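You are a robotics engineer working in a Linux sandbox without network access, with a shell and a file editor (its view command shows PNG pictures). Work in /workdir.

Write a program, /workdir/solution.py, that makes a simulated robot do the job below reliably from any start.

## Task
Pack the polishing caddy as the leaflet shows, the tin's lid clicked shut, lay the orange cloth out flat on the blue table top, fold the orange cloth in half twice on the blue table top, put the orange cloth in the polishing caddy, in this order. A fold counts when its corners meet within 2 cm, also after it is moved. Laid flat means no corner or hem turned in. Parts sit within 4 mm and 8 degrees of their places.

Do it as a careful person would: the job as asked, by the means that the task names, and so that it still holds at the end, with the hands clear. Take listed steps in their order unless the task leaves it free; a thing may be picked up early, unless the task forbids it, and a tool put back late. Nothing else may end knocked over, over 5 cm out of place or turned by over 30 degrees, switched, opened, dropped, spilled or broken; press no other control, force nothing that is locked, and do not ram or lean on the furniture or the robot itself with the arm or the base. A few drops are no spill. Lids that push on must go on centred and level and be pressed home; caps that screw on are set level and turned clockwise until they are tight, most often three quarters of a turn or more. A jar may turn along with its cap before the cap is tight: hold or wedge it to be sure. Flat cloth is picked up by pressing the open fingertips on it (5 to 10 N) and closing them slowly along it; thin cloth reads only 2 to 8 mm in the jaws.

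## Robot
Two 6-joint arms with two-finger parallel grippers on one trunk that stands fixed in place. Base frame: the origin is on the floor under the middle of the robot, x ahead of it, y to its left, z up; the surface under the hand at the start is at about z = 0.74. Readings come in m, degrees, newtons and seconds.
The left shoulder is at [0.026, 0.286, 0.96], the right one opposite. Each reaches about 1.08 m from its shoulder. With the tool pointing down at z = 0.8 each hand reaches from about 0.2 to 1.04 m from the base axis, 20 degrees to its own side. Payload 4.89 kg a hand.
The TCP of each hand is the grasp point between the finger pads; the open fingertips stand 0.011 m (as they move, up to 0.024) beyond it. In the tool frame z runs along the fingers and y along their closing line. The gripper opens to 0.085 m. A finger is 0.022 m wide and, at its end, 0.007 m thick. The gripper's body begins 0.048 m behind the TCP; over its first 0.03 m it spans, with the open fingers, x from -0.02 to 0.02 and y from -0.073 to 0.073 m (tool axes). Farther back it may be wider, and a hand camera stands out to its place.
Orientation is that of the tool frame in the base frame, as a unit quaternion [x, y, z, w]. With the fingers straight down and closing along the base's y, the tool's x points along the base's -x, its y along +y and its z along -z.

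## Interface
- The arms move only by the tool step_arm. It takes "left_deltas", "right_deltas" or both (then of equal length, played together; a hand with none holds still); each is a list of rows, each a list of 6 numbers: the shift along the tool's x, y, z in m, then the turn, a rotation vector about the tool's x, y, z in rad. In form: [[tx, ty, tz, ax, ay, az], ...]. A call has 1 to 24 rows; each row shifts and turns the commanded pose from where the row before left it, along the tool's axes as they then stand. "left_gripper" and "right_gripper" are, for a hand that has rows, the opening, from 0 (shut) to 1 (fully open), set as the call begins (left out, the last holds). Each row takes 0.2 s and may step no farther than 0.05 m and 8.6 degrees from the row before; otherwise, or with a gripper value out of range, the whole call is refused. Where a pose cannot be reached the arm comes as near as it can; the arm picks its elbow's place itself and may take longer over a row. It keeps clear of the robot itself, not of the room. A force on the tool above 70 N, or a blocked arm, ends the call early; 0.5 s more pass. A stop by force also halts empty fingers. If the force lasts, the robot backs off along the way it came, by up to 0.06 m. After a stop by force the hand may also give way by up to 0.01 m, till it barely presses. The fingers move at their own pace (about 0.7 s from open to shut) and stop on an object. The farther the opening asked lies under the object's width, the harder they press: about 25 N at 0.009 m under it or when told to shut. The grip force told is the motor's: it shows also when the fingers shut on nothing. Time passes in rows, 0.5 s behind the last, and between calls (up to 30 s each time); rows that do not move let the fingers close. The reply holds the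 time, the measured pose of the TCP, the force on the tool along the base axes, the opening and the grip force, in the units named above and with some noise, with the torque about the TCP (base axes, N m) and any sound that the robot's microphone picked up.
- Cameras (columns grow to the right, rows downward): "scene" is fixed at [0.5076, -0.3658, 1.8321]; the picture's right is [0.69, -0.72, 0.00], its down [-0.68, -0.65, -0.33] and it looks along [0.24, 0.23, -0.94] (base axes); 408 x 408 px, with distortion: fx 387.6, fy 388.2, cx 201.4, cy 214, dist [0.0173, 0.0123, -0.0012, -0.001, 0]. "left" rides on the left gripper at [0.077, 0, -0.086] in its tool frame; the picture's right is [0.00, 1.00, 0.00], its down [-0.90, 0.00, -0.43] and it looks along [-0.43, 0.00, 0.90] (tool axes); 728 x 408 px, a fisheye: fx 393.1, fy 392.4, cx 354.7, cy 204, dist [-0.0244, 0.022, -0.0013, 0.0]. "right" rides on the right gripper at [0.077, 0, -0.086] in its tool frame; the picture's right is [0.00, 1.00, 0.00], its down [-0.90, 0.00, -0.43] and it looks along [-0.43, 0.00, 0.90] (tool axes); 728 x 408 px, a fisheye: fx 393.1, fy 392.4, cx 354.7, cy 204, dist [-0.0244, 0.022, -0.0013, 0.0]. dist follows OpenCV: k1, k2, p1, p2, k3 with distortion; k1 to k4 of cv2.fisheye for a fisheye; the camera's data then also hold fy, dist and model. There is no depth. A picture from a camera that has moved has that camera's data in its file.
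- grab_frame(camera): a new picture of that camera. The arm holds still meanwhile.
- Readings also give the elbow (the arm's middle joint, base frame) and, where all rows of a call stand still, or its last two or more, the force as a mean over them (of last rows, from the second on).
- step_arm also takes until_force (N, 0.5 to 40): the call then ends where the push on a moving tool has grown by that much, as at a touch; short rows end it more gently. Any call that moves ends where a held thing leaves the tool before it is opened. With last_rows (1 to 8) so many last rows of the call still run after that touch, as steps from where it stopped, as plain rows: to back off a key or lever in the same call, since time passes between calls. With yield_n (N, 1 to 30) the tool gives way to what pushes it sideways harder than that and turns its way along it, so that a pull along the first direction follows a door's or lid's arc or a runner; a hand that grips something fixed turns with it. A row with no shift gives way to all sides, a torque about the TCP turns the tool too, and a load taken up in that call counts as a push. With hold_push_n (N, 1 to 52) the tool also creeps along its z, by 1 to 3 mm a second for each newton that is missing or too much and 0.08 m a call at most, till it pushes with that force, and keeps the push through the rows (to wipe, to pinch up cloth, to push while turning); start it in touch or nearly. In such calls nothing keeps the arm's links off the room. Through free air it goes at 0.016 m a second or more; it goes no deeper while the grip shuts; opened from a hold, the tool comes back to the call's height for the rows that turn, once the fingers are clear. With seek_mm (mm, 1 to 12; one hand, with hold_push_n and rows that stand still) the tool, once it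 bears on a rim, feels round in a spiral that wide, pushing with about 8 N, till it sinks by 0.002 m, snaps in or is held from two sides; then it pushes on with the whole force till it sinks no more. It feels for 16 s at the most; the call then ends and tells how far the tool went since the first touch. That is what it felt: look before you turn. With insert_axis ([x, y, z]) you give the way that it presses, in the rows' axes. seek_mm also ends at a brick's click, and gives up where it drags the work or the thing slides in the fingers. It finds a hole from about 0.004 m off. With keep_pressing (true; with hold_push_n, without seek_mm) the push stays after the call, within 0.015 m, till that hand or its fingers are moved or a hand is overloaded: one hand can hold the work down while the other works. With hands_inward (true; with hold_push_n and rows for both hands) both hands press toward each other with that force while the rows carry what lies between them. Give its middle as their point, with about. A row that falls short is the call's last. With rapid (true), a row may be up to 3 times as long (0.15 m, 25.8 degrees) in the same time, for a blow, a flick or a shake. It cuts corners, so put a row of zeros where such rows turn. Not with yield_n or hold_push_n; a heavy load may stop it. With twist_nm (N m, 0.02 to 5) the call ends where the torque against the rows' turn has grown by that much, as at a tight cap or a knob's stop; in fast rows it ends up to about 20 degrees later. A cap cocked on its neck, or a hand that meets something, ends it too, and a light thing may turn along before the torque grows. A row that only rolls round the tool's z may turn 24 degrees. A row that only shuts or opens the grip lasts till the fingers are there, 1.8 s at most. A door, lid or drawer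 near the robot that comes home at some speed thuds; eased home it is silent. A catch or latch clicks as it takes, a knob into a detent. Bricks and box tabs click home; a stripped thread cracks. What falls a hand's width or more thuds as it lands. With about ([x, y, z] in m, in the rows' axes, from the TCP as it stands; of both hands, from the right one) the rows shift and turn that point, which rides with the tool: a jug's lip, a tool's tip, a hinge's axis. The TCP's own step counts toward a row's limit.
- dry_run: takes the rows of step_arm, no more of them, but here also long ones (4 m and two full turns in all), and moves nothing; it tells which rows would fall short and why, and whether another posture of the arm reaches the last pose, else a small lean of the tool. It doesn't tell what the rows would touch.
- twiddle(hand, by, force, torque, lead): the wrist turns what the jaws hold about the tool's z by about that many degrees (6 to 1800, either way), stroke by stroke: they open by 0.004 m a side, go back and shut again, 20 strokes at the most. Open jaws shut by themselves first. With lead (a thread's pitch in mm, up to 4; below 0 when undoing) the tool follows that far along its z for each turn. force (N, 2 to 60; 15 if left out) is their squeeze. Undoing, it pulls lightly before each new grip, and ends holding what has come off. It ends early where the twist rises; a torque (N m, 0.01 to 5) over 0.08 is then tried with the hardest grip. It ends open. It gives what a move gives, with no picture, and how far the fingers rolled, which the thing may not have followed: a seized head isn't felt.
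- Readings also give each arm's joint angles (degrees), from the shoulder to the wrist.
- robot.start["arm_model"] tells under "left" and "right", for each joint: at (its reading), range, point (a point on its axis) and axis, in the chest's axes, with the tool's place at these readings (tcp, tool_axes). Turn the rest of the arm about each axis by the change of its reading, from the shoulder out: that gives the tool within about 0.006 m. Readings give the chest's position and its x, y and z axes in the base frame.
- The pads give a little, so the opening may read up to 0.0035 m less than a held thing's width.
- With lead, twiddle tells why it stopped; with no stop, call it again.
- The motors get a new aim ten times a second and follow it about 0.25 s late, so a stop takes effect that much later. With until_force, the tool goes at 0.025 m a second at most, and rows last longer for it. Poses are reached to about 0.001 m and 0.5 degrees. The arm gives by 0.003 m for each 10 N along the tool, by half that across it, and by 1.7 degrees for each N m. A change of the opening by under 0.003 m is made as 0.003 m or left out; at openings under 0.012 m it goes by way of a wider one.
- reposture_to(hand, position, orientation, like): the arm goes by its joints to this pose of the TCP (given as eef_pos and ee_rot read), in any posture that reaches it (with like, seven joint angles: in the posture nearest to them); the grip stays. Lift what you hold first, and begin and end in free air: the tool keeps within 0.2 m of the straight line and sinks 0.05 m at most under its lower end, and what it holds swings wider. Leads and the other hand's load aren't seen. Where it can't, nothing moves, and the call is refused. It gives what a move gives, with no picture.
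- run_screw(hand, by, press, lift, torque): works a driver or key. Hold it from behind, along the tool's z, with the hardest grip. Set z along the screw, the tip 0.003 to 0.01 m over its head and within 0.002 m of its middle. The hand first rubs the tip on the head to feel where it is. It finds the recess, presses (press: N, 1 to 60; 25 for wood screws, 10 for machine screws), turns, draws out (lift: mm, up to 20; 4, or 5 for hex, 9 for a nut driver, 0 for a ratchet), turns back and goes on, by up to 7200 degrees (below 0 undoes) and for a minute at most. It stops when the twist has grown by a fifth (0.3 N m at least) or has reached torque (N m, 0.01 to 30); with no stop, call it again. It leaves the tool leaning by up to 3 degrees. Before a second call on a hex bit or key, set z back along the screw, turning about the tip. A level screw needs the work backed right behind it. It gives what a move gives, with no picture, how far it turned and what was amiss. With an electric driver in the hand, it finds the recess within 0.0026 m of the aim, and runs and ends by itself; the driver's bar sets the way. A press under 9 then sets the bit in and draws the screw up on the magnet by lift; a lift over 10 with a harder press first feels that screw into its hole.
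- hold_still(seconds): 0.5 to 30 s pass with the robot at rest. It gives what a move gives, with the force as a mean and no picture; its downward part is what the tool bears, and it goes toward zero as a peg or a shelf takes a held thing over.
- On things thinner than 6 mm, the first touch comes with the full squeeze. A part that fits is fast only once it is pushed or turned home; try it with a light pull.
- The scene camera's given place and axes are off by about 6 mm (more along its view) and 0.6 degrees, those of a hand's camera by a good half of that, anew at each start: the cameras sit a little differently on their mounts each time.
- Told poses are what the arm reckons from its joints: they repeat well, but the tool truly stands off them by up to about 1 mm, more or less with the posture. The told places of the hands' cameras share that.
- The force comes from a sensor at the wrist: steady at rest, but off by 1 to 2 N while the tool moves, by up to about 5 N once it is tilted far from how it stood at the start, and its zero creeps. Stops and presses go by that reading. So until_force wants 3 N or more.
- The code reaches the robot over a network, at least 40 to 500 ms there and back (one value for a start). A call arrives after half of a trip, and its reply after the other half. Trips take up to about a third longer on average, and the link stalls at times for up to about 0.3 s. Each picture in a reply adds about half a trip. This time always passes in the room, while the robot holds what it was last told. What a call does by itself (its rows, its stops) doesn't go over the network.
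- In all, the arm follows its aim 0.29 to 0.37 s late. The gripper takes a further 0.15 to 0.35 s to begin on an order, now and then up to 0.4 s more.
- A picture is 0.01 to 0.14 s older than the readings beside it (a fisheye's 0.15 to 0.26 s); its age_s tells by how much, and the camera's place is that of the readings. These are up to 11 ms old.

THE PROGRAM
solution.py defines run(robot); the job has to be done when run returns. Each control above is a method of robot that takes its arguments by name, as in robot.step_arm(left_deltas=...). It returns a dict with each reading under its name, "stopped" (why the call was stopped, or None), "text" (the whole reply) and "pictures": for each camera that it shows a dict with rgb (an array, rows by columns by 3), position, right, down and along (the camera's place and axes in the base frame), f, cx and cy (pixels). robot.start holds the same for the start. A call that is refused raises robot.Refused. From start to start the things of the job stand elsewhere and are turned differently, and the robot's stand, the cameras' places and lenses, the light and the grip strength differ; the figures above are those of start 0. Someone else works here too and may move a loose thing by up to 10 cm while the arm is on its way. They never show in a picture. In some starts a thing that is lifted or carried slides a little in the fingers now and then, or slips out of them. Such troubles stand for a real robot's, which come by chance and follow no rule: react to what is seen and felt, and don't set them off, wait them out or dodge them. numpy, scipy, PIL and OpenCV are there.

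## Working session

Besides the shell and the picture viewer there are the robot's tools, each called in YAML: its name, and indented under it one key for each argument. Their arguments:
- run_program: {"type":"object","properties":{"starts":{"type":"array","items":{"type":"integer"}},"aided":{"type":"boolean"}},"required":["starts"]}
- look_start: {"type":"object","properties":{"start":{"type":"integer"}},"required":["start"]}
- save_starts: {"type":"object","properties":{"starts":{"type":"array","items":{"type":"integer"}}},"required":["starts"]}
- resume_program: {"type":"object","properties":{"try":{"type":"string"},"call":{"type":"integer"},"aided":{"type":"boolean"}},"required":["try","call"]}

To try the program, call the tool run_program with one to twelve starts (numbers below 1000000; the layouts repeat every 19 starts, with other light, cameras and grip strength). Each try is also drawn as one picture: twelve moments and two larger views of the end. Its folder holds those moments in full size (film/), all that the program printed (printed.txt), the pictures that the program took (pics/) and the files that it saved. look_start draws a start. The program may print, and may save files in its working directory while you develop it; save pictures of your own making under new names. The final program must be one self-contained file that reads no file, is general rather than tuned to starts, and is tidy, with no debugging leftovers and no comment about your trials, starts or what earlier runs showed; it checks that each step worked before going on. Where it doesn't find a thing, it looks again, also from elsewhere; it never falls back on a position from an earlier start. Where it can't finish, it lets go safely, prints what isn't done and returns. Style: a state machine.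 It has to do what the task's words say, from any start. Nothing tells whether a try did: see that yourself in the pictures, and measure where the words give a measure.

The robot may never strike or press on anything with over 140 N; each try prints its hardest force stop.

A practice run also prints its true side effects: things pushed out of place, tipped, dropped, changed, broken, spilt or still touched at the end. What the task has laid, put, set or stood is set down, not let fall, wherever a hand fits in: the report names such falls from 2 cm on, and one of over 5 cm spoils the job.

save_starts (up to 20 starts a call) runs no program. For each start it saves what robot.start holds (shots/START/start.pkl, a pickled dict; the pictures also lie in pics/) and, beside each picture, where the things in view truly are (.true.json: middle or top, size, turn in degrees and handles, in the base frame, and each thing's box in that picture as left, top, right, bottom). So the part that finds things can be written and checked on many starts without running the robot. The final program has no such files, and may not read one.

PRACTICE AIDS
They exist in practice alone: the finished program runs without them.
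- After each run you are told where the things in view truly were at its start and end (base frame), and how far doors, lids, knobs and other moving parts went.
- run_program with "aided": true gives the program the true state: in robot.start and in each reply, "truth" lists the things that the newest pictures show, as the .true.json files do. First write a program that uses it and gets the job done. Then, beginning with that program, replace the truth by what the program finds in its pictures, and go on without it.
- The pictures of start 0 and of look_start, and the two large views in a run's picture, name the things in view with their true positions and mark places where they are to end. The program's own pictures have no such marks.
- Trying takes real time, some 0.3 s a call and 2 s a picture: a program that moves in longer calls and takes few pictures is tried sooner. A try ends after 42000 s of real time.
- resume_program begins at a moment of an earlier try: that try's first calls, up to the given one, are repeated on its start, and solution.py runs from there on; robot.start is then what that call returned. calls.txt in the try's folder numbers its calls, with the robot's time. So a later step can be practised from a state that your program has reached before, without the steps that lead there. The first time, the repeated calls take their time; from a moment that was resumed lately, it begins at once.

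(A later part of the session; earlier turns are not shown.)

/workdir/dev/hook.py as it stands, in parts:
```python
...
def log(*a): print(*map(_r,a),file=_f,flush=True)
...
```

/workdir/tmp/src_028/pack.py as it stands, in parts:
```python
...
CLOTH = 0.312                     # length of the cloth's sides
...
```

run_program:
  starts: [57,58,59,60,61,62,63,64,65,66,67,68]
  aided: true

```text
start 57: the program ran to its end; ended at 628 s after 310 calls; force stops 0; side effects: none; picture: runs/029_start57/film.png
truly, at the start (base frame, m): polishing caddy middle [0.774, -0.425, 0.755], turned 73.0 degrees; wax tin middle [0.716, 0.205, 0.757], turned 72.0 degrees; polish bottle middle [0.591, 0.156, 0.788], turned 44.0 degrees; tire shine bottle middle [0.856, 0.299, 0.783], turned 56.0 degrees; glass cleaner bottle middle [0.691, 0.088, 0.778], turned -173.0 degrees; wax tin lid middle [0.939, 0.093, 0.746], turned -137.0 degrees; orange cloth middle [0.732, -0.069, 0.743], its own corners [[0.587, 0.032, 0.741], [0.636, -0.271, 0.747], [0.706, 0.022, 0.742], [0.891, 0.076, 0.741]], 64% lying open; blue table top top [0.91, -0.12, 0.74], turned -90.0 degrees; polishing caddy top [0.807, -0.435, 0.744], turned 73.0 degrees
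truly, at the end (base frame, m): polishing caddy middle [0.775, -0.425, 0.755], turned 73.0 degrees; wax tin middle [0.656, -0.46, 0.761], turned 70.0 degrees; polish bottle middle [0.671, -0.403, 0.792], turned 77.0 degrees; tire shine bottle middle [0.688, -0.355, 0.787], turned 43.0 degrees; glass cleaner bottle middle [0.7, -0.313, 0.782], turned -114.0 degrees; wax tin lid middle [0.656, -0.46, 0.775], turned -152.0 degrees; orange cloth middle [0.81, -0.431, 0.755], its own corners [[0.896, -0.391, 0.749], [0.897, -0.392, 0.748], [0.904, -0.381, 0.746], [0.897, -0.378, 0.745]], 24% lying open; blue table top top [0.91, -0.12, 0.74], turned -90.0 degrees; polishing caddy top [0.808, -0.435, 0.744], turned 73.0 degrees
set_down failed: slipped
The job is done.

start 58: the program ran to its end; ended at 820 s after 464 calls; force stops 0; side effects: none; picture: runs/029_start58/film.png
truly, at the start (base frame, m): polishing caddy middle [0.699, -0.376, 0.755], turned 5.0 degrees; wax tin middle [0.526, 0.289, 0.757], turned -88.0 degrees; polish bottle middle [0.538, 0.153, 0.788], turned -120.0 degrees; tire shine bottle middle [0.725, 0.394, 0.783], turned -28.0 degrees; glass cleaner bottle middle [0.89, 0.328, 0.778], turned 91.0 degrees; wax tin lid middle [0.708, 0.239, 0.746], turned -127.0 degrees; orange cloth middle [0.615, -0.025, 0.743], its own corners [[0.468, 0.075, 0.741], [0.521, -0.228, 0.747], [0.588, 0.065, 0.742], [0.772, 0.122, 0.741]], 64% lying open; blue table top top [0.86, -0.07, 0.74], turned -90.0 degrees; polishing caddy top [0.702, -0.41, 0.744], turned 5.0 degrees; caddy leaflet middle [1.004, -0.389, 0.873], turned -108.0 degrees
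truly, at the end (base frame, m): polishing caddy middle [0.697, -0.38, 0.755], turned 4.0 degrees; wax tin middle [0.62, -0.28, 0.761], turned -29.0 degrees; polish bottle middle [0.68, -0.276, 0.792], turned -115.0 degrees; tire shine bottle middle [0.73, -0.273, 0.787], turned 42.0 degrees; glass cleaner bottle middle [0.775, -0.269, 0.782], turned 60.0 degrees; wax tin lid middle [0.62, -0.28, 0.775], turned 142.0 degrees; orange cloth middle [0.712, -0.419, 0.752], its own corners [[0.642, -0.491, 0.762], [0.652, -0.504, 0.745], [0.642, -0.52, 0.745], [0.732, -0.365, 0.76]], 28% lying open; blue table top top [0.86, -0.07, 0.74], turned -90.0 degrees; polishing caddy top [0.7, -0.414, 0.744], turned 4.0 degrees
set_down failed: slipped
check_seat failed: the glass cleaner bottle is not in its place
The job is done.

start 59: the program ran to its end; ended at 657 s after 367 calls; force stops 0; side effects: none; picture: runs/029_start59/film.png
truly, at the start (base frame, m): polishing caddy middle [0.623, -0.321, 0.755], turned 49.0 degrees; wax tin middle [0.487, 0.24, 0.757], turned -153.0 degrees; polish bottle middle [0.779, 0.235, 0.788], turned -23.0 degrees; tire shine bottle middle [0.774, 0.177, 0.783], turned 100.0 degrees; glass cleaner bottle middle [0.606, 0.449, 0.778], turned 156.0 degrees; wax tin lid middle [0.381, 0.307, 0.746], turned 125.0 degrees; orange cloth middle [0.532, 0.081, 0.743], its own corners [[0.386, 0.182, 0.741], [0.436, -0.121, 0.747], [0.506, 0.172, 0.742], [0.691, 0.226, 0.741]], 64% lying open; blue table top top [0.71, 0.03, 0.74], turned -90.0 degrees; polishing caddy top [0.649, -0.343, 0.744], turned 49.0 degrees; caddy leaflet middle [0.975, -0.157, 0.873], turned -91.0 degrees
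truly, at the end (base frame, m): polishing caddy middle [0.628, -0.322, 0.755], turned 49.0 degrees; wax tin middle [0.504, -0.306, 0.761], turned 162.0 degrees; polish bottle middle [0.541, -0.26, 0.792], turned 62.0 degrees; tire shine bottle middle [0.574, -0.222, 0.787], turned 124.0 degrees; glass cleaner bottle middle [0.605, -0.188, 0.782], turned 174.0 degrees; wax tin lid middle [0.504, -0.306, 0.775], turned 74.0 degrees; orange cloth middle [0.662, -0.348, 0.751], its own corners [[0.76, -0.344, 0.75], [0.764, -0.346, 0.748], [0.766, -0.349, 0.747], [0.766, -0.35, 0.745]], 27% lying open; blue table top top [0.71, 0.03, 0.74], turned -90.0 degrees; polishing caddy top [0.653, -0.344, 0.744], turned 49.0 degrees
fetch failed: the wax tin lid is not in the hand
insert failed: slipped
The job is done.

start 60: the program ran to its end; ended at 536 s after 325 calls; force stops 0; side effects: none; picture: runs/029_start60/film.png
truly, at the start (base frame, m): polishing caddy middle [0.593, -0.405, 0.755], turned -18.0 degrees; wax tin middle [0.592, 0.236, 0.757], turned -125.0 degrees; polish bottle middle [0.66, 0.149, 0.788], turned 153.0 degrees; tire shine bottle middle [0.724, 0.155, 0.783], turned -27.0 degrees; glass cleaner bottle middle [0.583, 0.358, 0.778], turned -3.0 degrees; wax tin lid middle [0.749, 0.342, 0.746], turned 26.0 degrees; orange cloth middle [0.582, -0.019, 0.743], its own corners [[0.437, 0.082, 0.741], [0.486, -0.222, 0.747], [0.556, 0.072, 0.742], [0.741, 0.125, 0.741]], 64% lying open; blue table top top [0.76, -0.07, 0.74], turned -90.0 degrees; polishing caddy top [0.582, -0.438, 0.744], turned -18.0 degrees; caddy leaflet middle [0.902, -0.336, 0.873], turned -86.0 degrees
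truly, at the end (base frame, m): polishing caddy middle [0.593, -0.405, 0.755], turned -18.0 degrees; wax tin middle [0.561, -0.283, 0.761], turned -65.0 degrees; polish bottle middle [0.617, -0.302, 0.792], turned 138.0 degrees; tire shine bottle middle [0.664, -0.318, 0.787], turned 48.0 degrees; glass cleaner bottle middle [0.708, -0.332, 0.782], turned -62.0 degrees; wax tin lid middle [0.561, -0.283, 0.775], turned 56.0 degrees; orange cloth middle [0.581, -0.442, 0.748], its own corners [[0.541, -0.337, 0.747], [0.541, -0.341, 0.746], [0.528, -0.352, 0.747], [0.54, -0.343, 0.745]], 28% lying open; blue table top top [0.76, -0.07, 0.74], turned -90.0 degrees; polishing caddy top [0.582, -0.437, 0.744], turned -18.0 degrees; caddy leaflet middle [0.902, -0.336, 0.873], turned -86.0 degrees
insert failed: slipped
The job is done.

start 61: the program ran to its end; ended at 656 s after 384 calls; force stops 0; side effects: none; picture: runs/029_start61/film.png
truly, at the start (base frame, m): polishing caddy middle [0.63, -0.284, 0.755], turned 142.0 degrees; wax tin middle [0.527, 0.323, 0.757], turned -117.0 degrees; polish bottle middle [0.567, 0.542, 0.788], turned -83.0 degrees; tire shine bottle middle [0.745, 0.13, 0.783], turned -78.0 degrees; glass cleaner bottle middle [0.505, 0.425, 0.778], turned -67.0 degrees; wax tin lid middle [0.742, 0.356, 0.746], turned -139.0 degrees; orange cloth middle [0.488, 0.151, 0.743], its own corners [[0.342, 0.252, 0.741], [0.392, -0.051, 0.747], [0.462, 0.242, 0.742], [0.647, 0.297, 0.741]], 64% lying open; blue table top top [0.71, 0.08, 0.74], turned -90.0 degrees; polishing caddy top [0.651, -0.257, 0.744], turned 142.0 degrees
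truly, at the end (base frame, m): polishing caddy middle [0.63, -0.284, 0.755], turned 142.0 degrees; wax tin middle [0.621, -0.408, 0.761], turned -102.0 degrees; polish bottle middle [0.573, -0.37, 0.792], turned 153.0 degrees; tire shine bottle middle [0.533, -0.34, 0.787], turned -114.0 degrees; glass cleaner bottle middle [0.497, -0.313, 0.782], turned -130.0 degrees; wax tin lid middle [0.621, -0.408, 0.775], turned -127.0 degrees; orange cloth middle [0.653, -0.255, 0.753], its own corners [[0.616, -0.159, 0.75], [0.636, -0.169, 0.761], [0.625, -0.145, 0.745], [0.624, -0.151, 0.748]], 26% lying open; blue table top top [0.71, 0.08, 0.74], turned -90.0 degrees; polishing caddy top [0.651, -0.257, 0.744], turned 142.0 degrees
set_down failed: slipped
The job is done.

start 62: the program ran to its end; ended at 546 s after 307 calls; force stops 0; side effects: none; picture: runs/029_start62/film.png
truly, at the start (base frame, m): polishing caddy middle [0.564, -0.453, 0.755], turned 170.0 degrees; wax tin middle [0.753, 0.336, 0.757], turned 64.0 degrees; polish bottle middle [0.593, 0.206, 0.788], turned -119.0 degrees; tire shine bottle middle [0.58, 0.375, 0.783], turned 3.0 degrees; glass cleaner bottle middle [0.614, 0.322, 0.778], turned -44.0 degrees; wax tin lid middle [0.416, 0.161, 0.746], turned -5.0 degrees; orange cloth middle [0.522, -0.012, 0.743], its own corners [[0.38, 0.095, 0.741], [0.417, -0.21, 0.747], [0.5, 0.079, 0.742], [0.686, 0.126, 0.741]], 64% lying open; blue table top top [0.76, -0.07, 0.74], turned -90.0 degrees; polishing caddy top [0.57, -0.419, 0.744], turned 170.0 degrees; caddy leaflet middle [0.857, -0.389, 0.873], turned -82.0 degrees
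truly, at the end (base frame, m): polishing caddy middle [0.564, -0.451, 0.755], turned 170.0 degrees; wax tin middle [0.616, -0.565, 0.761], turned 61.0 degrees; polish bottle middle [0.555, -0.556, 0.792], turned -134.0 degrees; tire shine bottle middle [0.505, -0.548, 0.787], turned -71.0 degrees; glass cleaner bottle middle [0.461, -0.54, 0.782], turned -44.0 degrees; wax tin lid middle [0.616, -0.565, 0.775], turned 9.0 degrees; orange cloth middle [0.565, 0.066, 0.742], its own corners [[0.391, 0.012, 0.748], [0.412, -0.021, 0.741], [0.732, -0.009, 0.741], [0.695, 0.011, 0.741]], 56% lying open; blue table top top [0.76, -0.07, 0.74], turned -90.0 degrees; polishing caddy top [0.57, -0.418, 0.744], turned 170.0 degrees; caddy leaflet middle [0.857, -0.389, 0.873], turned -82.0 degrees
set_down failed: stopped in row 6 (left hand): the held thing left the tool; the commanded pose is now the measured one
Not done: the cloth is not folded twice; the cloth does not lie folded in the caddy.

start 63: the program ran to its end; ended at 759 s after 386 calls; force stops 0; side effects: none; picture: runs/029_start63/film.png
truly, at the start (base frame, m): polishing caddy middle [0.648, -0.296, 0.755], turned 157.0 degrees; wax tin middle [0.66, 0.492, 0.757], turned -57.0 degrees; polish bottle middle [0.444, 0.236, 0.788], turned -131.0 degrees; tire shine bottle middle [0.419, 0.472, 0.783], turned -104.0 degrees; glass cleaner bottle middle [0.453, 0.312, 0.778], turned -75.0 degrees; wax tin lid middle [0.592, 0.376, 0.746], turned -62.0 degrees; orange cloth middle [0.532, 0.081, 0.743], its own corners [[0.387, 0.182, 0.741], [0.436, -0.122, 0.747], [0.506, 0.172, 0.742], [0.691, 0.225, 0.741]], 64% lying open; blue table top top [0.71, 0.03, 0.74], turned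 -90.0 degrees; polishing caddy top [0.661, -0.265, 0.744], turned 157.0 degrees; caddy leaflet middle [0.951, -0.158, 0.873], turned -83.0 degrees
truly, at the end (base frame, m): polishing caddy middle [0.649, -0.29, 0.755], turned 158.0 degrees; wax tin middle [0.675, -0.413, 0.761], turned -21.0 degrees; polish bottle middle [0.619, -0.391, 0.792], turned -173.0 degrees; tire shine bottle middle [0.572, -0.373, 0.787], turned -133.0 degrees; glass cleaner bottle middle [0.53, -0.355, 0.782], turned -114.0 degrees; wax tin lid middle [0.675, -0.413, 0.775], turned -45.0 degrees; orange cloth middle [0.682, -0.266, 0.756], its own corners [[0.6, -0.172, 0.764], [0.748, -0.346, 0.759], [0.605, -0.161, 0.745], [0.606, -0.158, 0.751]], 31% lying open; blue table top top [0.71, 0.03, 0.74], turned -90.0 degrees; polishing caddy top [0.661, -0.259, 0.744], turned 158.0 degrees
set_down failed: slipped
Not done: the cloth does not lie folded in the caddy.

start 64: the program ran to its end; ended at 1008 s after 664 calls; force stops 0; side effects: none; picture: runs/029_start64/film.png
truly, at the start (base frame, m): polishing caddy middle [0.816, -0.272, 0.755], turned 93.0 degrees; wax tin middle [0.689, 0.353, 0.757], turned 40.0 degrees; polish bottle middle [0.654, 0.226, 0.788], turned -63.0 degrees; tire shine bottle middle [0.58, 0.271, 0.783], turned -178.0 degrees; glass cleaner bottle middle [0.826, 0.342, 0.778], turned 75.0 degrees; wax tin lid middle [1.017, 0.191, 0.746], turned 154.0 degrees; orange cloth middle [0.732, 0.031, 0.743], its own corners [[0.587, 0.132, 0.741], [0.636, -0.172, 0.747], [0.706, 0.122, 0.742], [0.891, 0.175, 0.741]], 64% lying open; blue table top top [0.91, -0.02, 0.74], turned -90.0 degrees; polishing caddy top [0.85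, -0.27, 0.744], turned 93.0 degrees
truly, at the end (base frame, m): polishing caddy middle [0.82, -0.272, 0.755], turned 94.0 degrees; wax tin middle [0.722, -0.349, 0.761], turned 19.0 degrees; polish bottle middle [0.715, -0.289, 0.792], turned -103.0 degrees; tire shine bottle middle [0.713, -0.238, 0.787], turned 78.0 degrees; glass cleaner bottle middle [0.711, -0.193, 0.782], turned -53.0 degrees; wax tin lid middle [0.722, -0.349, 0.775], turned 138.0 degrees; orange cloth middle [0.849, -0.276, 0.75], its own corners [[0.931, -0.183, 0.749], [0.803, -0.335, 0.75], [0.915, -0.205, 0.753], [0.934, -0.191, 0.745]], 29% lying open; blue table top top [0.91, -0.02, 0.74], turned -90.0 degrees; polishing caddy top [0.854, -0.269, 0.744], turned 94.0 degrees
insert failed: slipped
insert failed: stopped in row 8 (right hand): the held thing left the tool; the commanded pose is now the measured one
survey failed: not in sight: polish bottle
survey failed: not in sight: polish bottle
survey failed: not in sight: polish bottle
survey failed: not in sight: polish bottle
survey failed: not in sight: polish bottle
insert failed: stopped in row 7 (right hand): the held thing left the tool; the commanded pose is now the measured one
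The job is done.

start 65: the program ran to its end; ended at 678 s after 380 calls; force stops 0; side effects: none; picture: runs/029_start65/film.png
truly, at the start (base frame, m): polishing caddy middle [0.796, -0.263, 0.755], turned 1.0 degrees; wax tin middle [0.663, 0.201, 0.757], turned 36.0 degrees; polish bottle middle [0.769, 0.218, 0.788], turned -45.0 degrees; tire shine bottle middle [0.548, 0.161, 0.783], turned -10.0 degrees; glass cleaner bottle middle [0.553, 0.284, 0.778], turned -72.0 degrees; wax tin lid middle [0.601, 0.42, 0.746], turned -1.0 degrees; orange cloth middle [0.732, 0.031, 0.743], its own corners [[0.587, 0.132, 0.741], [0.636, -0.172, 0.747], [0.706, 0.122, 0.742], [0.891, 0.175, 0.741]], 64% lying open; blue table top top [0.91, -0.02, 0.74], turned -90.0 degrees; polishing caddy top [0.797, -0.297, 0.744], turned 1.0 degrees
truly, at the end (base frame, m): polishing caddy middle [0.796, -0.262, 0.755], turned 1.0 degrees; wax tin middle [0.726, -0.157, 0.761], turned 98.0 degrees; polish bottle middle [0.784, -0.156, 0.792], turned -57.0 degrees; tire shine bottle middle [0.835, -0.155, 0.787], turned -60.0 degrees; glass cleaner bottle middle [0.881, -0.155, 0.782], turned -86.0 degrees; wax tin lid middle [0.726, -0.157, 0.775], turned 41.0 degrees; orange cloth middle [0.834, -0.297, 0.759], its own corners [[0.717, -0.218, 0.75], [0.751, -0.213, 0.775], [0.908, -0.369, 0.741], [0.739, -0.219, 0.745]], 31% lying open; blue table top top [0.91, -0.02, 0.74], turned -90.0 degrees; polishing caddy top [0.797, -0.296, 0.744], turned 1.0 degrees
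insert failed: slipped
Not done: the cloth does not lie folded in the caddy.

start 66: the program ran to its end; ended at 792 s after 436 calls; force stops 0; side effects: none; picture: runs/029_start66/film.png
truly, at the start (base frame, m): polishing caddy middle [0.6, -0.446, 0.755], turned -173.0 degrees; wax tin middle [0.56, 0.21, 0.757], turned 1.0 degrees; polish bottle middle [0.868, 0.261, 0.788], turned 35.0 degrees; tire shine bottle middle [0.704, 0.2, 0.783], turned -23.0 degrees; glass cleaner bottle middle [0.751, 0.263, 0.778], turned -99.0 degrees; wax tin lid middle [0.574, 0.411, 0.746], turned -154.0 degrees; orange cloth middle [0.609, 0.028, 0.743], its own corners [[0.465, 0.131, 0.741], [0.511, -0.173, 0.747], [0.585, 0.119, 0.742], [0.77, 0.171, 0.741]], 64% lying open; blue table top top [0.76, -0.07, 0.74], turned -90.0 degrees; polishing caddy top [0.596, -0.412, 0.744], turned -173.0 degrees; caddy leaflet middle [0.938, -0.329, 0.873], turned -98.0 degrees
truly, at the end (base frame, m): polishing caddy middle [0.601, -0.446, 0.755], turned -173.0 degrees; wax tin middle [0.684, -0.541, 0.761], turned -11.0 degrees; polish bottle middle [0.623, -0.548, 0.792], turned 6.0 degrees; tire shine bottle middle [0.574, -0.556, 0.787], turned 8.0 degrees; glass cleaner bottle middle [0.528, -0.562, 0.782], turned -112.0 degrees; wax tin lid middle [0.684, -0.541, 0.775], turned 87.0 degrees; orange cloth middle [0.594, -0.418, 0.75], its own corners [[0.525, -0.347, 0.753], [0.518, -0.347, 0.75], [0.517, -0.345, 0.745], [0.514, -0.347, 0.745]], 27% lying open; blue table top top [0.76, -0.07, 0.74], turned -90.0 degrees; polishing caddy top [0.596, -0.412, 0.744], turned -173.0 degrees
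insert failed: slipped
The job is done.

start 67: the program ran to its end; ended at 691 s after 362 calls; force stops 0; side effects: none; picture: runs/029_start67/film.png
truly, at the start (base frame, m): polishing caddy middle [0.772, -0.531, 0.755], turned 123.0 degrees; wax tin middle [0.734, 0.109, 0.757], turned -112.0 degrees; polish bottle middle [0.917, 0.057, 0.788], turned 28.0 degrees; tire shine bottle middle [0.803, 0.313, 0.783], turned -164.0 degrees; glass cleaner bottle middle [0.849, 0.127, 0.778], turned -73.0 degrees; wax tin lid middle [0.584, 0.25, 0.746], turned -138.0 degrees; orange cloth middle [0.682, -0.069, 0.743], its own corners [[0.537, 0.032, 0.741], [0.586, -0.271, 0.747], [0.656, 0.022, 0.742], [0.841, 0.076, 0.741]], 64% lying open; blue table top top [0.86, -0.12, 0.74], turned -90.0 degrees; polishing caddy top [0.801, -0.512, 0.744], turned 123.0 degrees
truly, at the end (base frame, m): polishing caddy middle [0.773, -0.53, 0.755], turned 123.0 degrees; wax tin middle [0.725, -0.646, 0.761], turned -111.0 degrees; polish bottle middle [0.69, -0.597, 0.792], turned 60.0 degrees; tire shine bottle middle [0.662, -0.553, 0.787], turned 108.0 degrees; glass cleaner bottle middle [0.638, -0.516, 0.782], turned -118.0 degrees; wax tin lid middle [0.725, -0.646, 0.775], turned -97.0 degrees; orange cloth middle [0.8, -0.514, 0.751], its own corners [[0.83, -0.395, 0.753], [0.836, -0.48, 0.747], [0.814, -0.41, 0.755], [0.83, -0.404, 0.745]], 28% lying open; blue table top top [0.86, -0.12, 0.74], turned -90.0 degrees; polishing caddy top [0.801, -0.512, 0.744], turned 123.0 degrees
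insert failed: slipped
The job is done.

start 68: the program ran to its end; ended at 790 s after 395 calls; force stops 0; side effects: none; picture: runs/029_start68/film.png
truly, at the start (base frame, m): polishing caddy middle [0.805, -0.268, 0.755], turned 99.0 degrees; wax tin middle [0.939, 0.28, 0.757], turned -146.0 degrees; polish bottle middle [0.794, 0.336, 0.788], turned 120.0 degrees; tire shine bottle middle [0.783, 0.418, 0.783], turned 79.0 degrees; glass cleaner bottle middle [0.586, 0.298, 0.778], turned 29.0 degrees; wax tin lid middle [0.951, 0.423, 0.746], turned -61.0 degrees; orange cloth middle [0.732, 0.131, 0.743], its own corners [[0.587, 0.232, 0.741], [0.636, -0.072, 0.747], [0.706, 0.222, 0.742], [0.891, 0.275, 0.741]], 64% lying open; blue table top top [0.91, 0.08, 0.74], turned -90.0 degrees; polishing caddy top [0.838, -0.262, 0.744], turned 99.0 degrees
truly, at the end (base frame, m): polishing caddy middle [0.805, -0.268, 0.755], turned 100.0 degrees; wax tin middle [0.715, -0.353, 0.761], turned -177.0 degrees; polish bottle middle [0.704, -0.295, 0.792], turned 150.0 degrees; tire shine bottle middle [0.696, -0.245, 0.787], turned 88.0 degrees; glass cleaner bottle middle [0.687, -0.199, 0.782], turned -78.0 degrees; wax tin lid middle [0.715, -0.353, 0.775], turned -78.0 degrees; orange cloth middle [0.676, 0.067, 0.741], its own corners [[0.846, 0.226, 0.741], [0.536, 0.228, 0.754], [0.517, -0.079, 0.742], [0.816, -0.092, 0.741]], 98% lying open; blue table top top [0.91, 0.08, 0.74], turned -90.0 degrees; polishing caddy top [0.839, -0.262, 0.744], turned 100.0 degrees
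set_down failed: slipped
Not done: the cloth is not laid flat; the cloth is not folded twice; the cloth does not lie folded in the caddy.
```

```bash
cd /workdir && grep -H "MISCHIEF\|TROUBLE" runs/029_start*/log.txt | sed 's/runs.029_start//; s/.log.txt//' | cut -c1-120 | uniq -c; python3 an6.py 029 | sed 's/errN[^|]*over/over/; s/seen-D[^|]*//g' | cut -c1-520
```

```text
      1 57:MISCHIEF drop tire shine bottle
      1 57:!! TROUBLE Trouble('slipped')
      1 58:MISCHIEF drop tire shine bottle
      1 58:!! TROUBLE Trouble('slipped')
      1 58:!! TROUBLE Trouble('the glass cleaner bottle is not in its place')
      1 59:!! TROUBLE Trouble('the wax tin lid is not in the hand')
      1 59:MISCHIEF drop polish bottle
      1 59:!! TROUBLE Trouble('slipped')
      1 60:MISCHIEF drop tire shine bottle
      1 60:!! TROUBLE Trouble('slipped')
      1 61:MISCHIEF drop polish bottle
      1 61:!! TROUBLE Trouble('slipped')
      1 61:MISCHIEF redo
      1 62:!! TROUBLE Trouble('stopped in row 6 (left hand): the held thing left the tool; the commanded pose is now the measure
      1 63:MISCHIEF drop wax tin
      1 63:!! TROUBLE Trouble('slipped')
      1 63:MISCHIEF redo
      1 64:MISCHIEF drop polish bottle
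      1 64:!! TROUBLE Trouble('slipped')
      1 64:!! TROUBLE Trouble('stopped in row 8 (right hand): the held thing left the tool; the commanded pose is now the measur
      5 64:!! TROUBLE Trouble('not in sight: polish bottle')
      1 64:!! TROUBLE Trouble('stopped in row 7 (right hand): the held thing left the tool; the commanded pose is now the measur
      1 65:MISCHIEF drop tire shine bottle
      1 65:!! TROUBLE Trouble('slipped')
      1 65:MISCHIEF redo
      1 66:MISCHIEF drop wax tin
      1 66:!! TROUBLE Trouble('slipped')
      1 66:MISCHIEF redo
      1 67:MISCHIEF drop wax tin lid
      1 67:!! TROUBLE Trouble('slipped')
      1 67:MISCHIEF redo
      1 68:MISCHIEF drop tire shine bottle
      1 68:!! TROUBLE Trouble('slipped')
57 inspec/1 maxerr 8 | spread/1 maxerr 6 | f1/1 B-A -1,2 C-D 1,-7 | pull/1 over 19 | fold_a/1 [8] -4,-3 -5,-5 -1,-8 | swing_/1 [7] -3,5 -5,5 -7,2 | check_/1 [14] -1,-13 0,-14 7,-3
58 inspec/1 maxerr 8 | spread/1 maxerr 4 | spread/1 maxerr 6 | f1/1 B-A 317,0 C-D 296,-7 | pull/1 over -137 | fold_a/1 [161] 99,-108 108,-117 111,-116 | swing_/1 [160] -121,-86 -113,-95 -123,-97 | check_/3 [178] -87,-127 -77,-140 -87,-155 | inspec/3 maxerr 76 | check_/2 [179] -90,-126 -80,-139 -90,-155
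59 inspec/1 maxerr 10 | spread/1 maxerr 6 | f1/1 B-A -2,2 C-D 1,-8 | pull/1 over 21 | fold_a/1 [8] -2,-1 -1,-3 0,-8 | swing_/1 [8] 0,2 -3,1 -7,0 | check_/1 [9] -6,6 -2,4 0,1
60 inspec/1 maxerr 6 | spread/1 maxerr 4 | f1/1 B-A 9,0 C-D 8,7 | pull/1 over 18 | fold_a/1 [18] 9,-3 -2,-6 8,9 | swing_/1 [18] -7,-8 -6,3 6,-11 | check_/1 [19] 1,6 1,2 -12,-9
61 inspec/1 maxerr 3 | spread/1 maxerr 6 | f1/1 B-A -1,3 C-D 0,-7 | spread/1 maxerr 20 | spread/1 maxerr 6 | f1/1 B-A 6,4 C-D 6,26 | pull/1 over 20 | fold_a/1 [19] 6,6 1,14 7,-2 | swing_/1 [28] 6,-5 14,0 5,-7 | check_/1 [30] -8,-8 12,-18 1,6
62 inspec/1 maxerr 6 | spread/1 maxerr 3 | f1/1 B-A 14,-38 C-D 18,-11 | spread/1 maxerr 5 | spread/1 maxerr 11 | spread/1 maxerr 16 | spread/1 maxerr 5 | f1/1 B-A 21,-33 C-D 37,-20 | spread/0 maxerr 6
63 inspec/1 maxerr 7 | spread/1 maxerr 4 | f1/1 B-A 0,-3 C-D 2,-8 | spread/1 maxerr 4 | f1/1 B-A 21,34 C-D 4,32 | pull/1 over 14 | fold_a/1 [161] 7,5 -98,124 5,0 | swing_/1 [158] 5,-7 135,82 8,-6 | check_/3 [235] -6,-14 142,-188 -1,-3
64 inspec/1 maxerr 5 | spread/1 maxerr 6 | f1/1 B-A 15,-37 C-D 19,-8 | spread/1 maxerr 3 | spread/1 maxerr 7 | f1/1 B-A -312,4 C-D -317,3 | pull/1 over -149 | fold_a/1 [185] 6,-11 -134,110 -2,-7 | swing_/1 [185] -12,-2 144,98 -6,5 | check_/1 [198] -3,8 -131,-144 -19,-14
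65 inspec/1 maxerr 5 | spread/1 maxerr 5 | f1/1 B-A -1,0 C-D 1,-10 | spread/1 maxerr 6 | spread/2 maxerr 9 | f1/1 B-A -303,11 C-D -311,55 | pull/1 over -149 | fold_a/1 [51] 21,-7 9,-9 17,41 | swing_/1 [53] -11,-19 -11,-6 35,-26 | check_/3 [243] -22,1 12,6 169,-150
66 inspec/1 maxerr 8 | spread/1 maxerr 4 | f1/1 B-A -3,1 C-D 0,-8 | spread/1 maxerr 3 | spread/1 maxerr 5 | spread/1 maxerr 4 | spread/2 maxerr 4 | f1/1 B-A 6,-1 C-D 6,-4 | pull/1 over 19 | fold_a/1 [39] -8,4 -9,-7 6,-6 | swing_/1 [26] -4,5 -7,0 -6,-5 | check_/1 [13] 11,0 4,0 3,2
67 inspec/1 maxerr 4 | spread/1 maxerr 4 | f1/1 B-A -2,1 C-D 1,-8 | spread/1 maxerr 5 | spread/1 maxerr 3 | f1/1 B-A -310,3 C-D -317,4 | pull/1 over -148 | fold_a/1 [94] 8,-10 -80,21 11,-1 | swing_/1 [93] -12,-5 37,73 -4,-10 | check_/1 [85] 0,9 6,-76 -16,-6
68 inspec/1 maxerr 7 | spread/1 maxerr 5 | f1/1 B-A 15,-36 C-D 18,-6 | spread/1 maxerr 2 | spread/1 maxerr 8 | spread/1 maxerr 5 | f1/1 B-A 1,2 C-D 4,-49 | spread/1 maxerr 4 | spread/0 maxerr 4
```

```bash
cd /workdir && cat > an10.py <<'E'
import sys,re,ast,glob,numpy as np
np.set_printoptions(suppress=True,precision=1,linewidth=200); n=np.linalg.norm
print('start | right: across, inset, w, Fz | left: same | near-len far-len zmax | outcome right, left (along y, shear x)')
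for run in sys.argv[1:]:
  for f in sorted(glob.glob(f'runs/{run}_start*/log.txt')):
    L=open(f).read().split('\n'); st=None; P=[]; k=0
    for l in L:
        if l.startswith('=='): st=l.split()[1]; P=[]
        m=re.match(r'#\d+ t\S+ pinch (\d+) .* l (\[[^]]*\]) F(\[[^]]*\]) w(\S+) r (\[[^]]*\]) F(\[[^]]*\]) w(\S+)',l)
        if m and st=='fold_once': P.append([np.array(eval(x)) for x in m.groups()[1:]])
        if l.startswith('   CLOTH'):
            C=np.array(ast.literal_eval(l[13:l.index(' open')]),float)
            if st=='fold_once' and len(P)>=5:
                o=np.argmin(S[:,0]+S[:,1]); ccw=np.cross(S[1]-S[0],S[2]-S[1])[2]>0; idx=[(o+(i if ccw else -i))%4 for i in range(4)]
                a,b,c,d=S[idx,:2]; al=(c+d-a-b)/n(c+d-a-b); ac=np.array([al[1],-al[0]]); k+=1
                r=P[1][3][:2]*1000-(a+b)/2; le=P[1][0][:2]*1000-(c+d)/2; A,B,CC,D=C[idx,:2]
                print(f.split('/')[1][:3]+'/'+f.split('/')[1][9:],k,'| R %5.1f %4.1f w%.1f,%.1f F%4.1f | L %5.1f %4.1f w%.1f,%.1f F%4.1f |'%(r@ac,r@al,P[2][5]*1000,P[4][5]*1000,P[1][4][2],le@ac,-le@al,P[2][2]*1000,P[4][2]*1000,P[1][1][2]),'%d %d'%(n(a-b),n(c-d)),(S[idx,2]-740).astype(int),'|',(B-A).astype(int),(CC-D).astype(int),'own',o)
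            S=C
E
python3 an10.py 022 028 029
```

```text
start | right: across, inset, w, Fz | left: same | near-len far-len zmax | outcome right, left (along y, shear x)
028/43 1 | R  -2.8 14.6 w4.9,2.3 F 9.3 | L  -7.9 18.2 w12.1,2.9 F 8.7 | 310 307 [1 5 1 2] | [-1  3] [ 2 -8] own 0
028/44 1 | R  -3.6 17.9 w5.2,2.3 F 9.8 | L  -5.6 19.1 w3.1,2.3 F11.7 | 309 308 [1 5 1 2] | [-1  1] [ 1 -7] own 0
028/45 1 | R  -5.4 18.2 w3.1,2.8 F 9.2 | L  -3.1 17.4 w21.6,2.8 F 8.3 | 311 306 [1 1 1 2] | [ 3 -2] [ 5 -7] own 0
028/49 1 | R  -7.1 16.0 w3.9,2.7 F10.0 | L  -4.6 17.7 w2.7,2.7 F 8.3 | 311 308 [ 1  5  1 11] | [ 18 -38] [21 -8] own 0
028/50 1 | R  -2.8 17.3 w8.0,2.4 F 8.9 | L  -5.0 15.5 w2.9,2.9 F 9.5 | 307 307 [1 5 1 2] | [ 0 -2] [ 1 -7] own 0
028/51 1 | R  -3.9 17.5 w3.8,2.9 F11.5 | L  -6.7 18.4 w12.8,2.6 F11.6 | 310 309 [1 5 1 2] | [ 1 -1] [ 2 -8] own 0
028/52 1 | R  -2.8 16.5 w4.7,2.5 F 9.2 | L  -7.7 17.6 w3.7,2.5 F 9.2 | 309 306 [1 1 1 2] | [-1 -1] [ 3 -7] own 0
028/53 1 | R  -5.1 17.4 w3.7,2.5 F 9.4 | L  -4.9 12.3 w2.8,2.5 F 7.9 | 309 307 [1 1 1 2] | [0 1] [ 2 -7] own 0
028/55 1 | R  -4.5 17.4 w2.9,2.9 F 8.9 | L  -4.3 14.1 w3.1,2.4 F 7.2 | 309 306 [1 5 1 3] | [1 1] [ 3 -9] own 0
028/56 1 | R  -5.0 16.0 w2.8,2.8 F 9.4 | L  -6.8 17.6 w3.5,2.4 F10.3 | 309 307 [1 4 1 2] | [-2  0] [ 1 -7] own 0
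029/57 1 | R  -3.7 15.8 w2.8,2.8 F 9.1 | L  -3.4 19.8 w4.8,2.5 F 8.6 | 310 309 [1 5 1 2] | [-1  2] [ 1 -7] own 0
029/58 1 | R   3.0 12.4 w2.3,2.3 F 9.9 | L  -3.9 17.2 w3.5,2.3 F11.9 | 299 304 [10 25  1 16] | [24  8] [3 1] own 0
029/59 1 | R  -3.5 16.3 w12.0,2.7 F 7.0 | L  -1.4 18.1 w5.5,2.5 F 7.8 | 308 309 [1 1 1 2] | [-2  2] [ 1 -8] own 0
029/60 1 | R  -4.2 16.7 w3.6,2.9 F 7.6 | L   1.5 16.9 w12.2,11.9 F10.5 | 310 306 [1 5 1 3] | [9 0] [8 7] own 0
029/61 1 | R  -3.9 15.0 w4.8,2.4 F 9.4 | L  -4.3 16.1 w13.2,2.8 F12.3 | 311 310 [1 5 1 1] | [-1  3] [ 0 -7] own 0
029/61 2 | R  -5.2 15.4 w3.6,2.8 F10.6 | L   1.4 13.9 w6.0,2.4 F10.9 | 312 310 [12  1 14  6] | [-6 -4] [ -6 -26] own 1
029/62 1 | R  -6.4 16.1 w2.5,2.5 F 9.2 | L  -2.3 16.4 w5.3,2.5 F 9.6 | 309 309 [1 5 1 1] | [ 14 -38] [ 18 -11] own 0
029/62 2 | R  -6.5 15.4 w3.9,2.5 F 9.7 | L  -2.0 10.4 w2.8,2.8 F 8.9 | 307 304 [ 1  1  1 14] | [ 21 -33] [ 37 -20] own 0
029/63 1 | R  -4.0 16.7 w5.1,2.6 F 8.5 | L  -0.6 16.8 w2.9,2.9 F 6.7 | 309 310 [1 5 1 1] | [ 0 -3] [ 2 -8] own 0
029/63 2 | R  -3.8 16.4 w9.0,2.6 F 8.5 | L   0.2 14.4 w2.9,2.9 F 8.0 | 305 309 [16  7 10 15] | [-21 -34] [ -4 -32] own 1
029/64 1 | R  -6.9 17.3 w2.3,2.3 F 8.9 | L  -2.6 16.1 w3.6,2.3 F 6.6 | 311 305 [1 1 1 2] | [ 15 -37] [19 -8] own 0
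029/64 2 | R  -1.8 15.6 w2.6,2.6 F 8.5 | L  -5.6 15.1 w3.3,2.3 F 6.5 | 299 305 [ 3 12  5  6] | [11 -9] [  6 -10] own 2
029/65 1 | R  -3.8 18.1 w4.8,2.4 F 9.3 | L  -2.0 17.9 w4.1,2.4 F 8.7 | 308 307 [1 1 1 2] | [-1  0] [  1 -10] own 0
029/65 2 | R   2.2 12.4 w12.0,2.8 F 7.8 | L  -3.9 17.5 w3.2,2.4 F 8.0 | 305 309 [15 21  5  5] | [ 27 -51] [19 -7] own 2
029/66 1 | R  -3.2 17.6 w2.9,2.6 F 9.5 | L  -0.5 17.9 w2.9,2.9 F10.0 | 308 310 [1 5 1 2] | [-3  1] [ 0 -8] own 0
029/66 2 | R  -3.8 18.1 w2.9,2.9 F10.3 | L  -3.5 16.7 w2.9,2.9 F 9.7 | 304 305 [8 1 1 1] | [ 6 -1] [ 6 -4] own 0
029/67 1 | R  -2.9 18.7 w7.6,2.4 F11.3 | L  -2.5 14.7 w6.0,2.4 F 9.2 | 309 306 [1 5 1 2] | [-2  1] [ 1 -8] own 0
029/67 2 | R  -0.8 13.9 w4.8,2.4 F 8.8 | L  -1.2 14.2 w2.9,2.9 F 9.4 | 308 305 [14 14  7  4] | [ 14 -10] [ 7 -9] own 2
029/68 1 | R  -7.8 17.6 w2.4,2.4 F 9.7 | L  -1.9 19.0 w3.2,2.9 F 9.1 | 310 306 [1 5 1 2] | [ 15 -36] [18 -6] own 0
029/68 2 | R  -4.9 17.0 w5.1,1.9 F 9.1 | L   2.6 14.8 w4.0,2.4 F10.2 | 307 308 [ 8 11 12 12] | [  4 -49] [1 2] own 3
```

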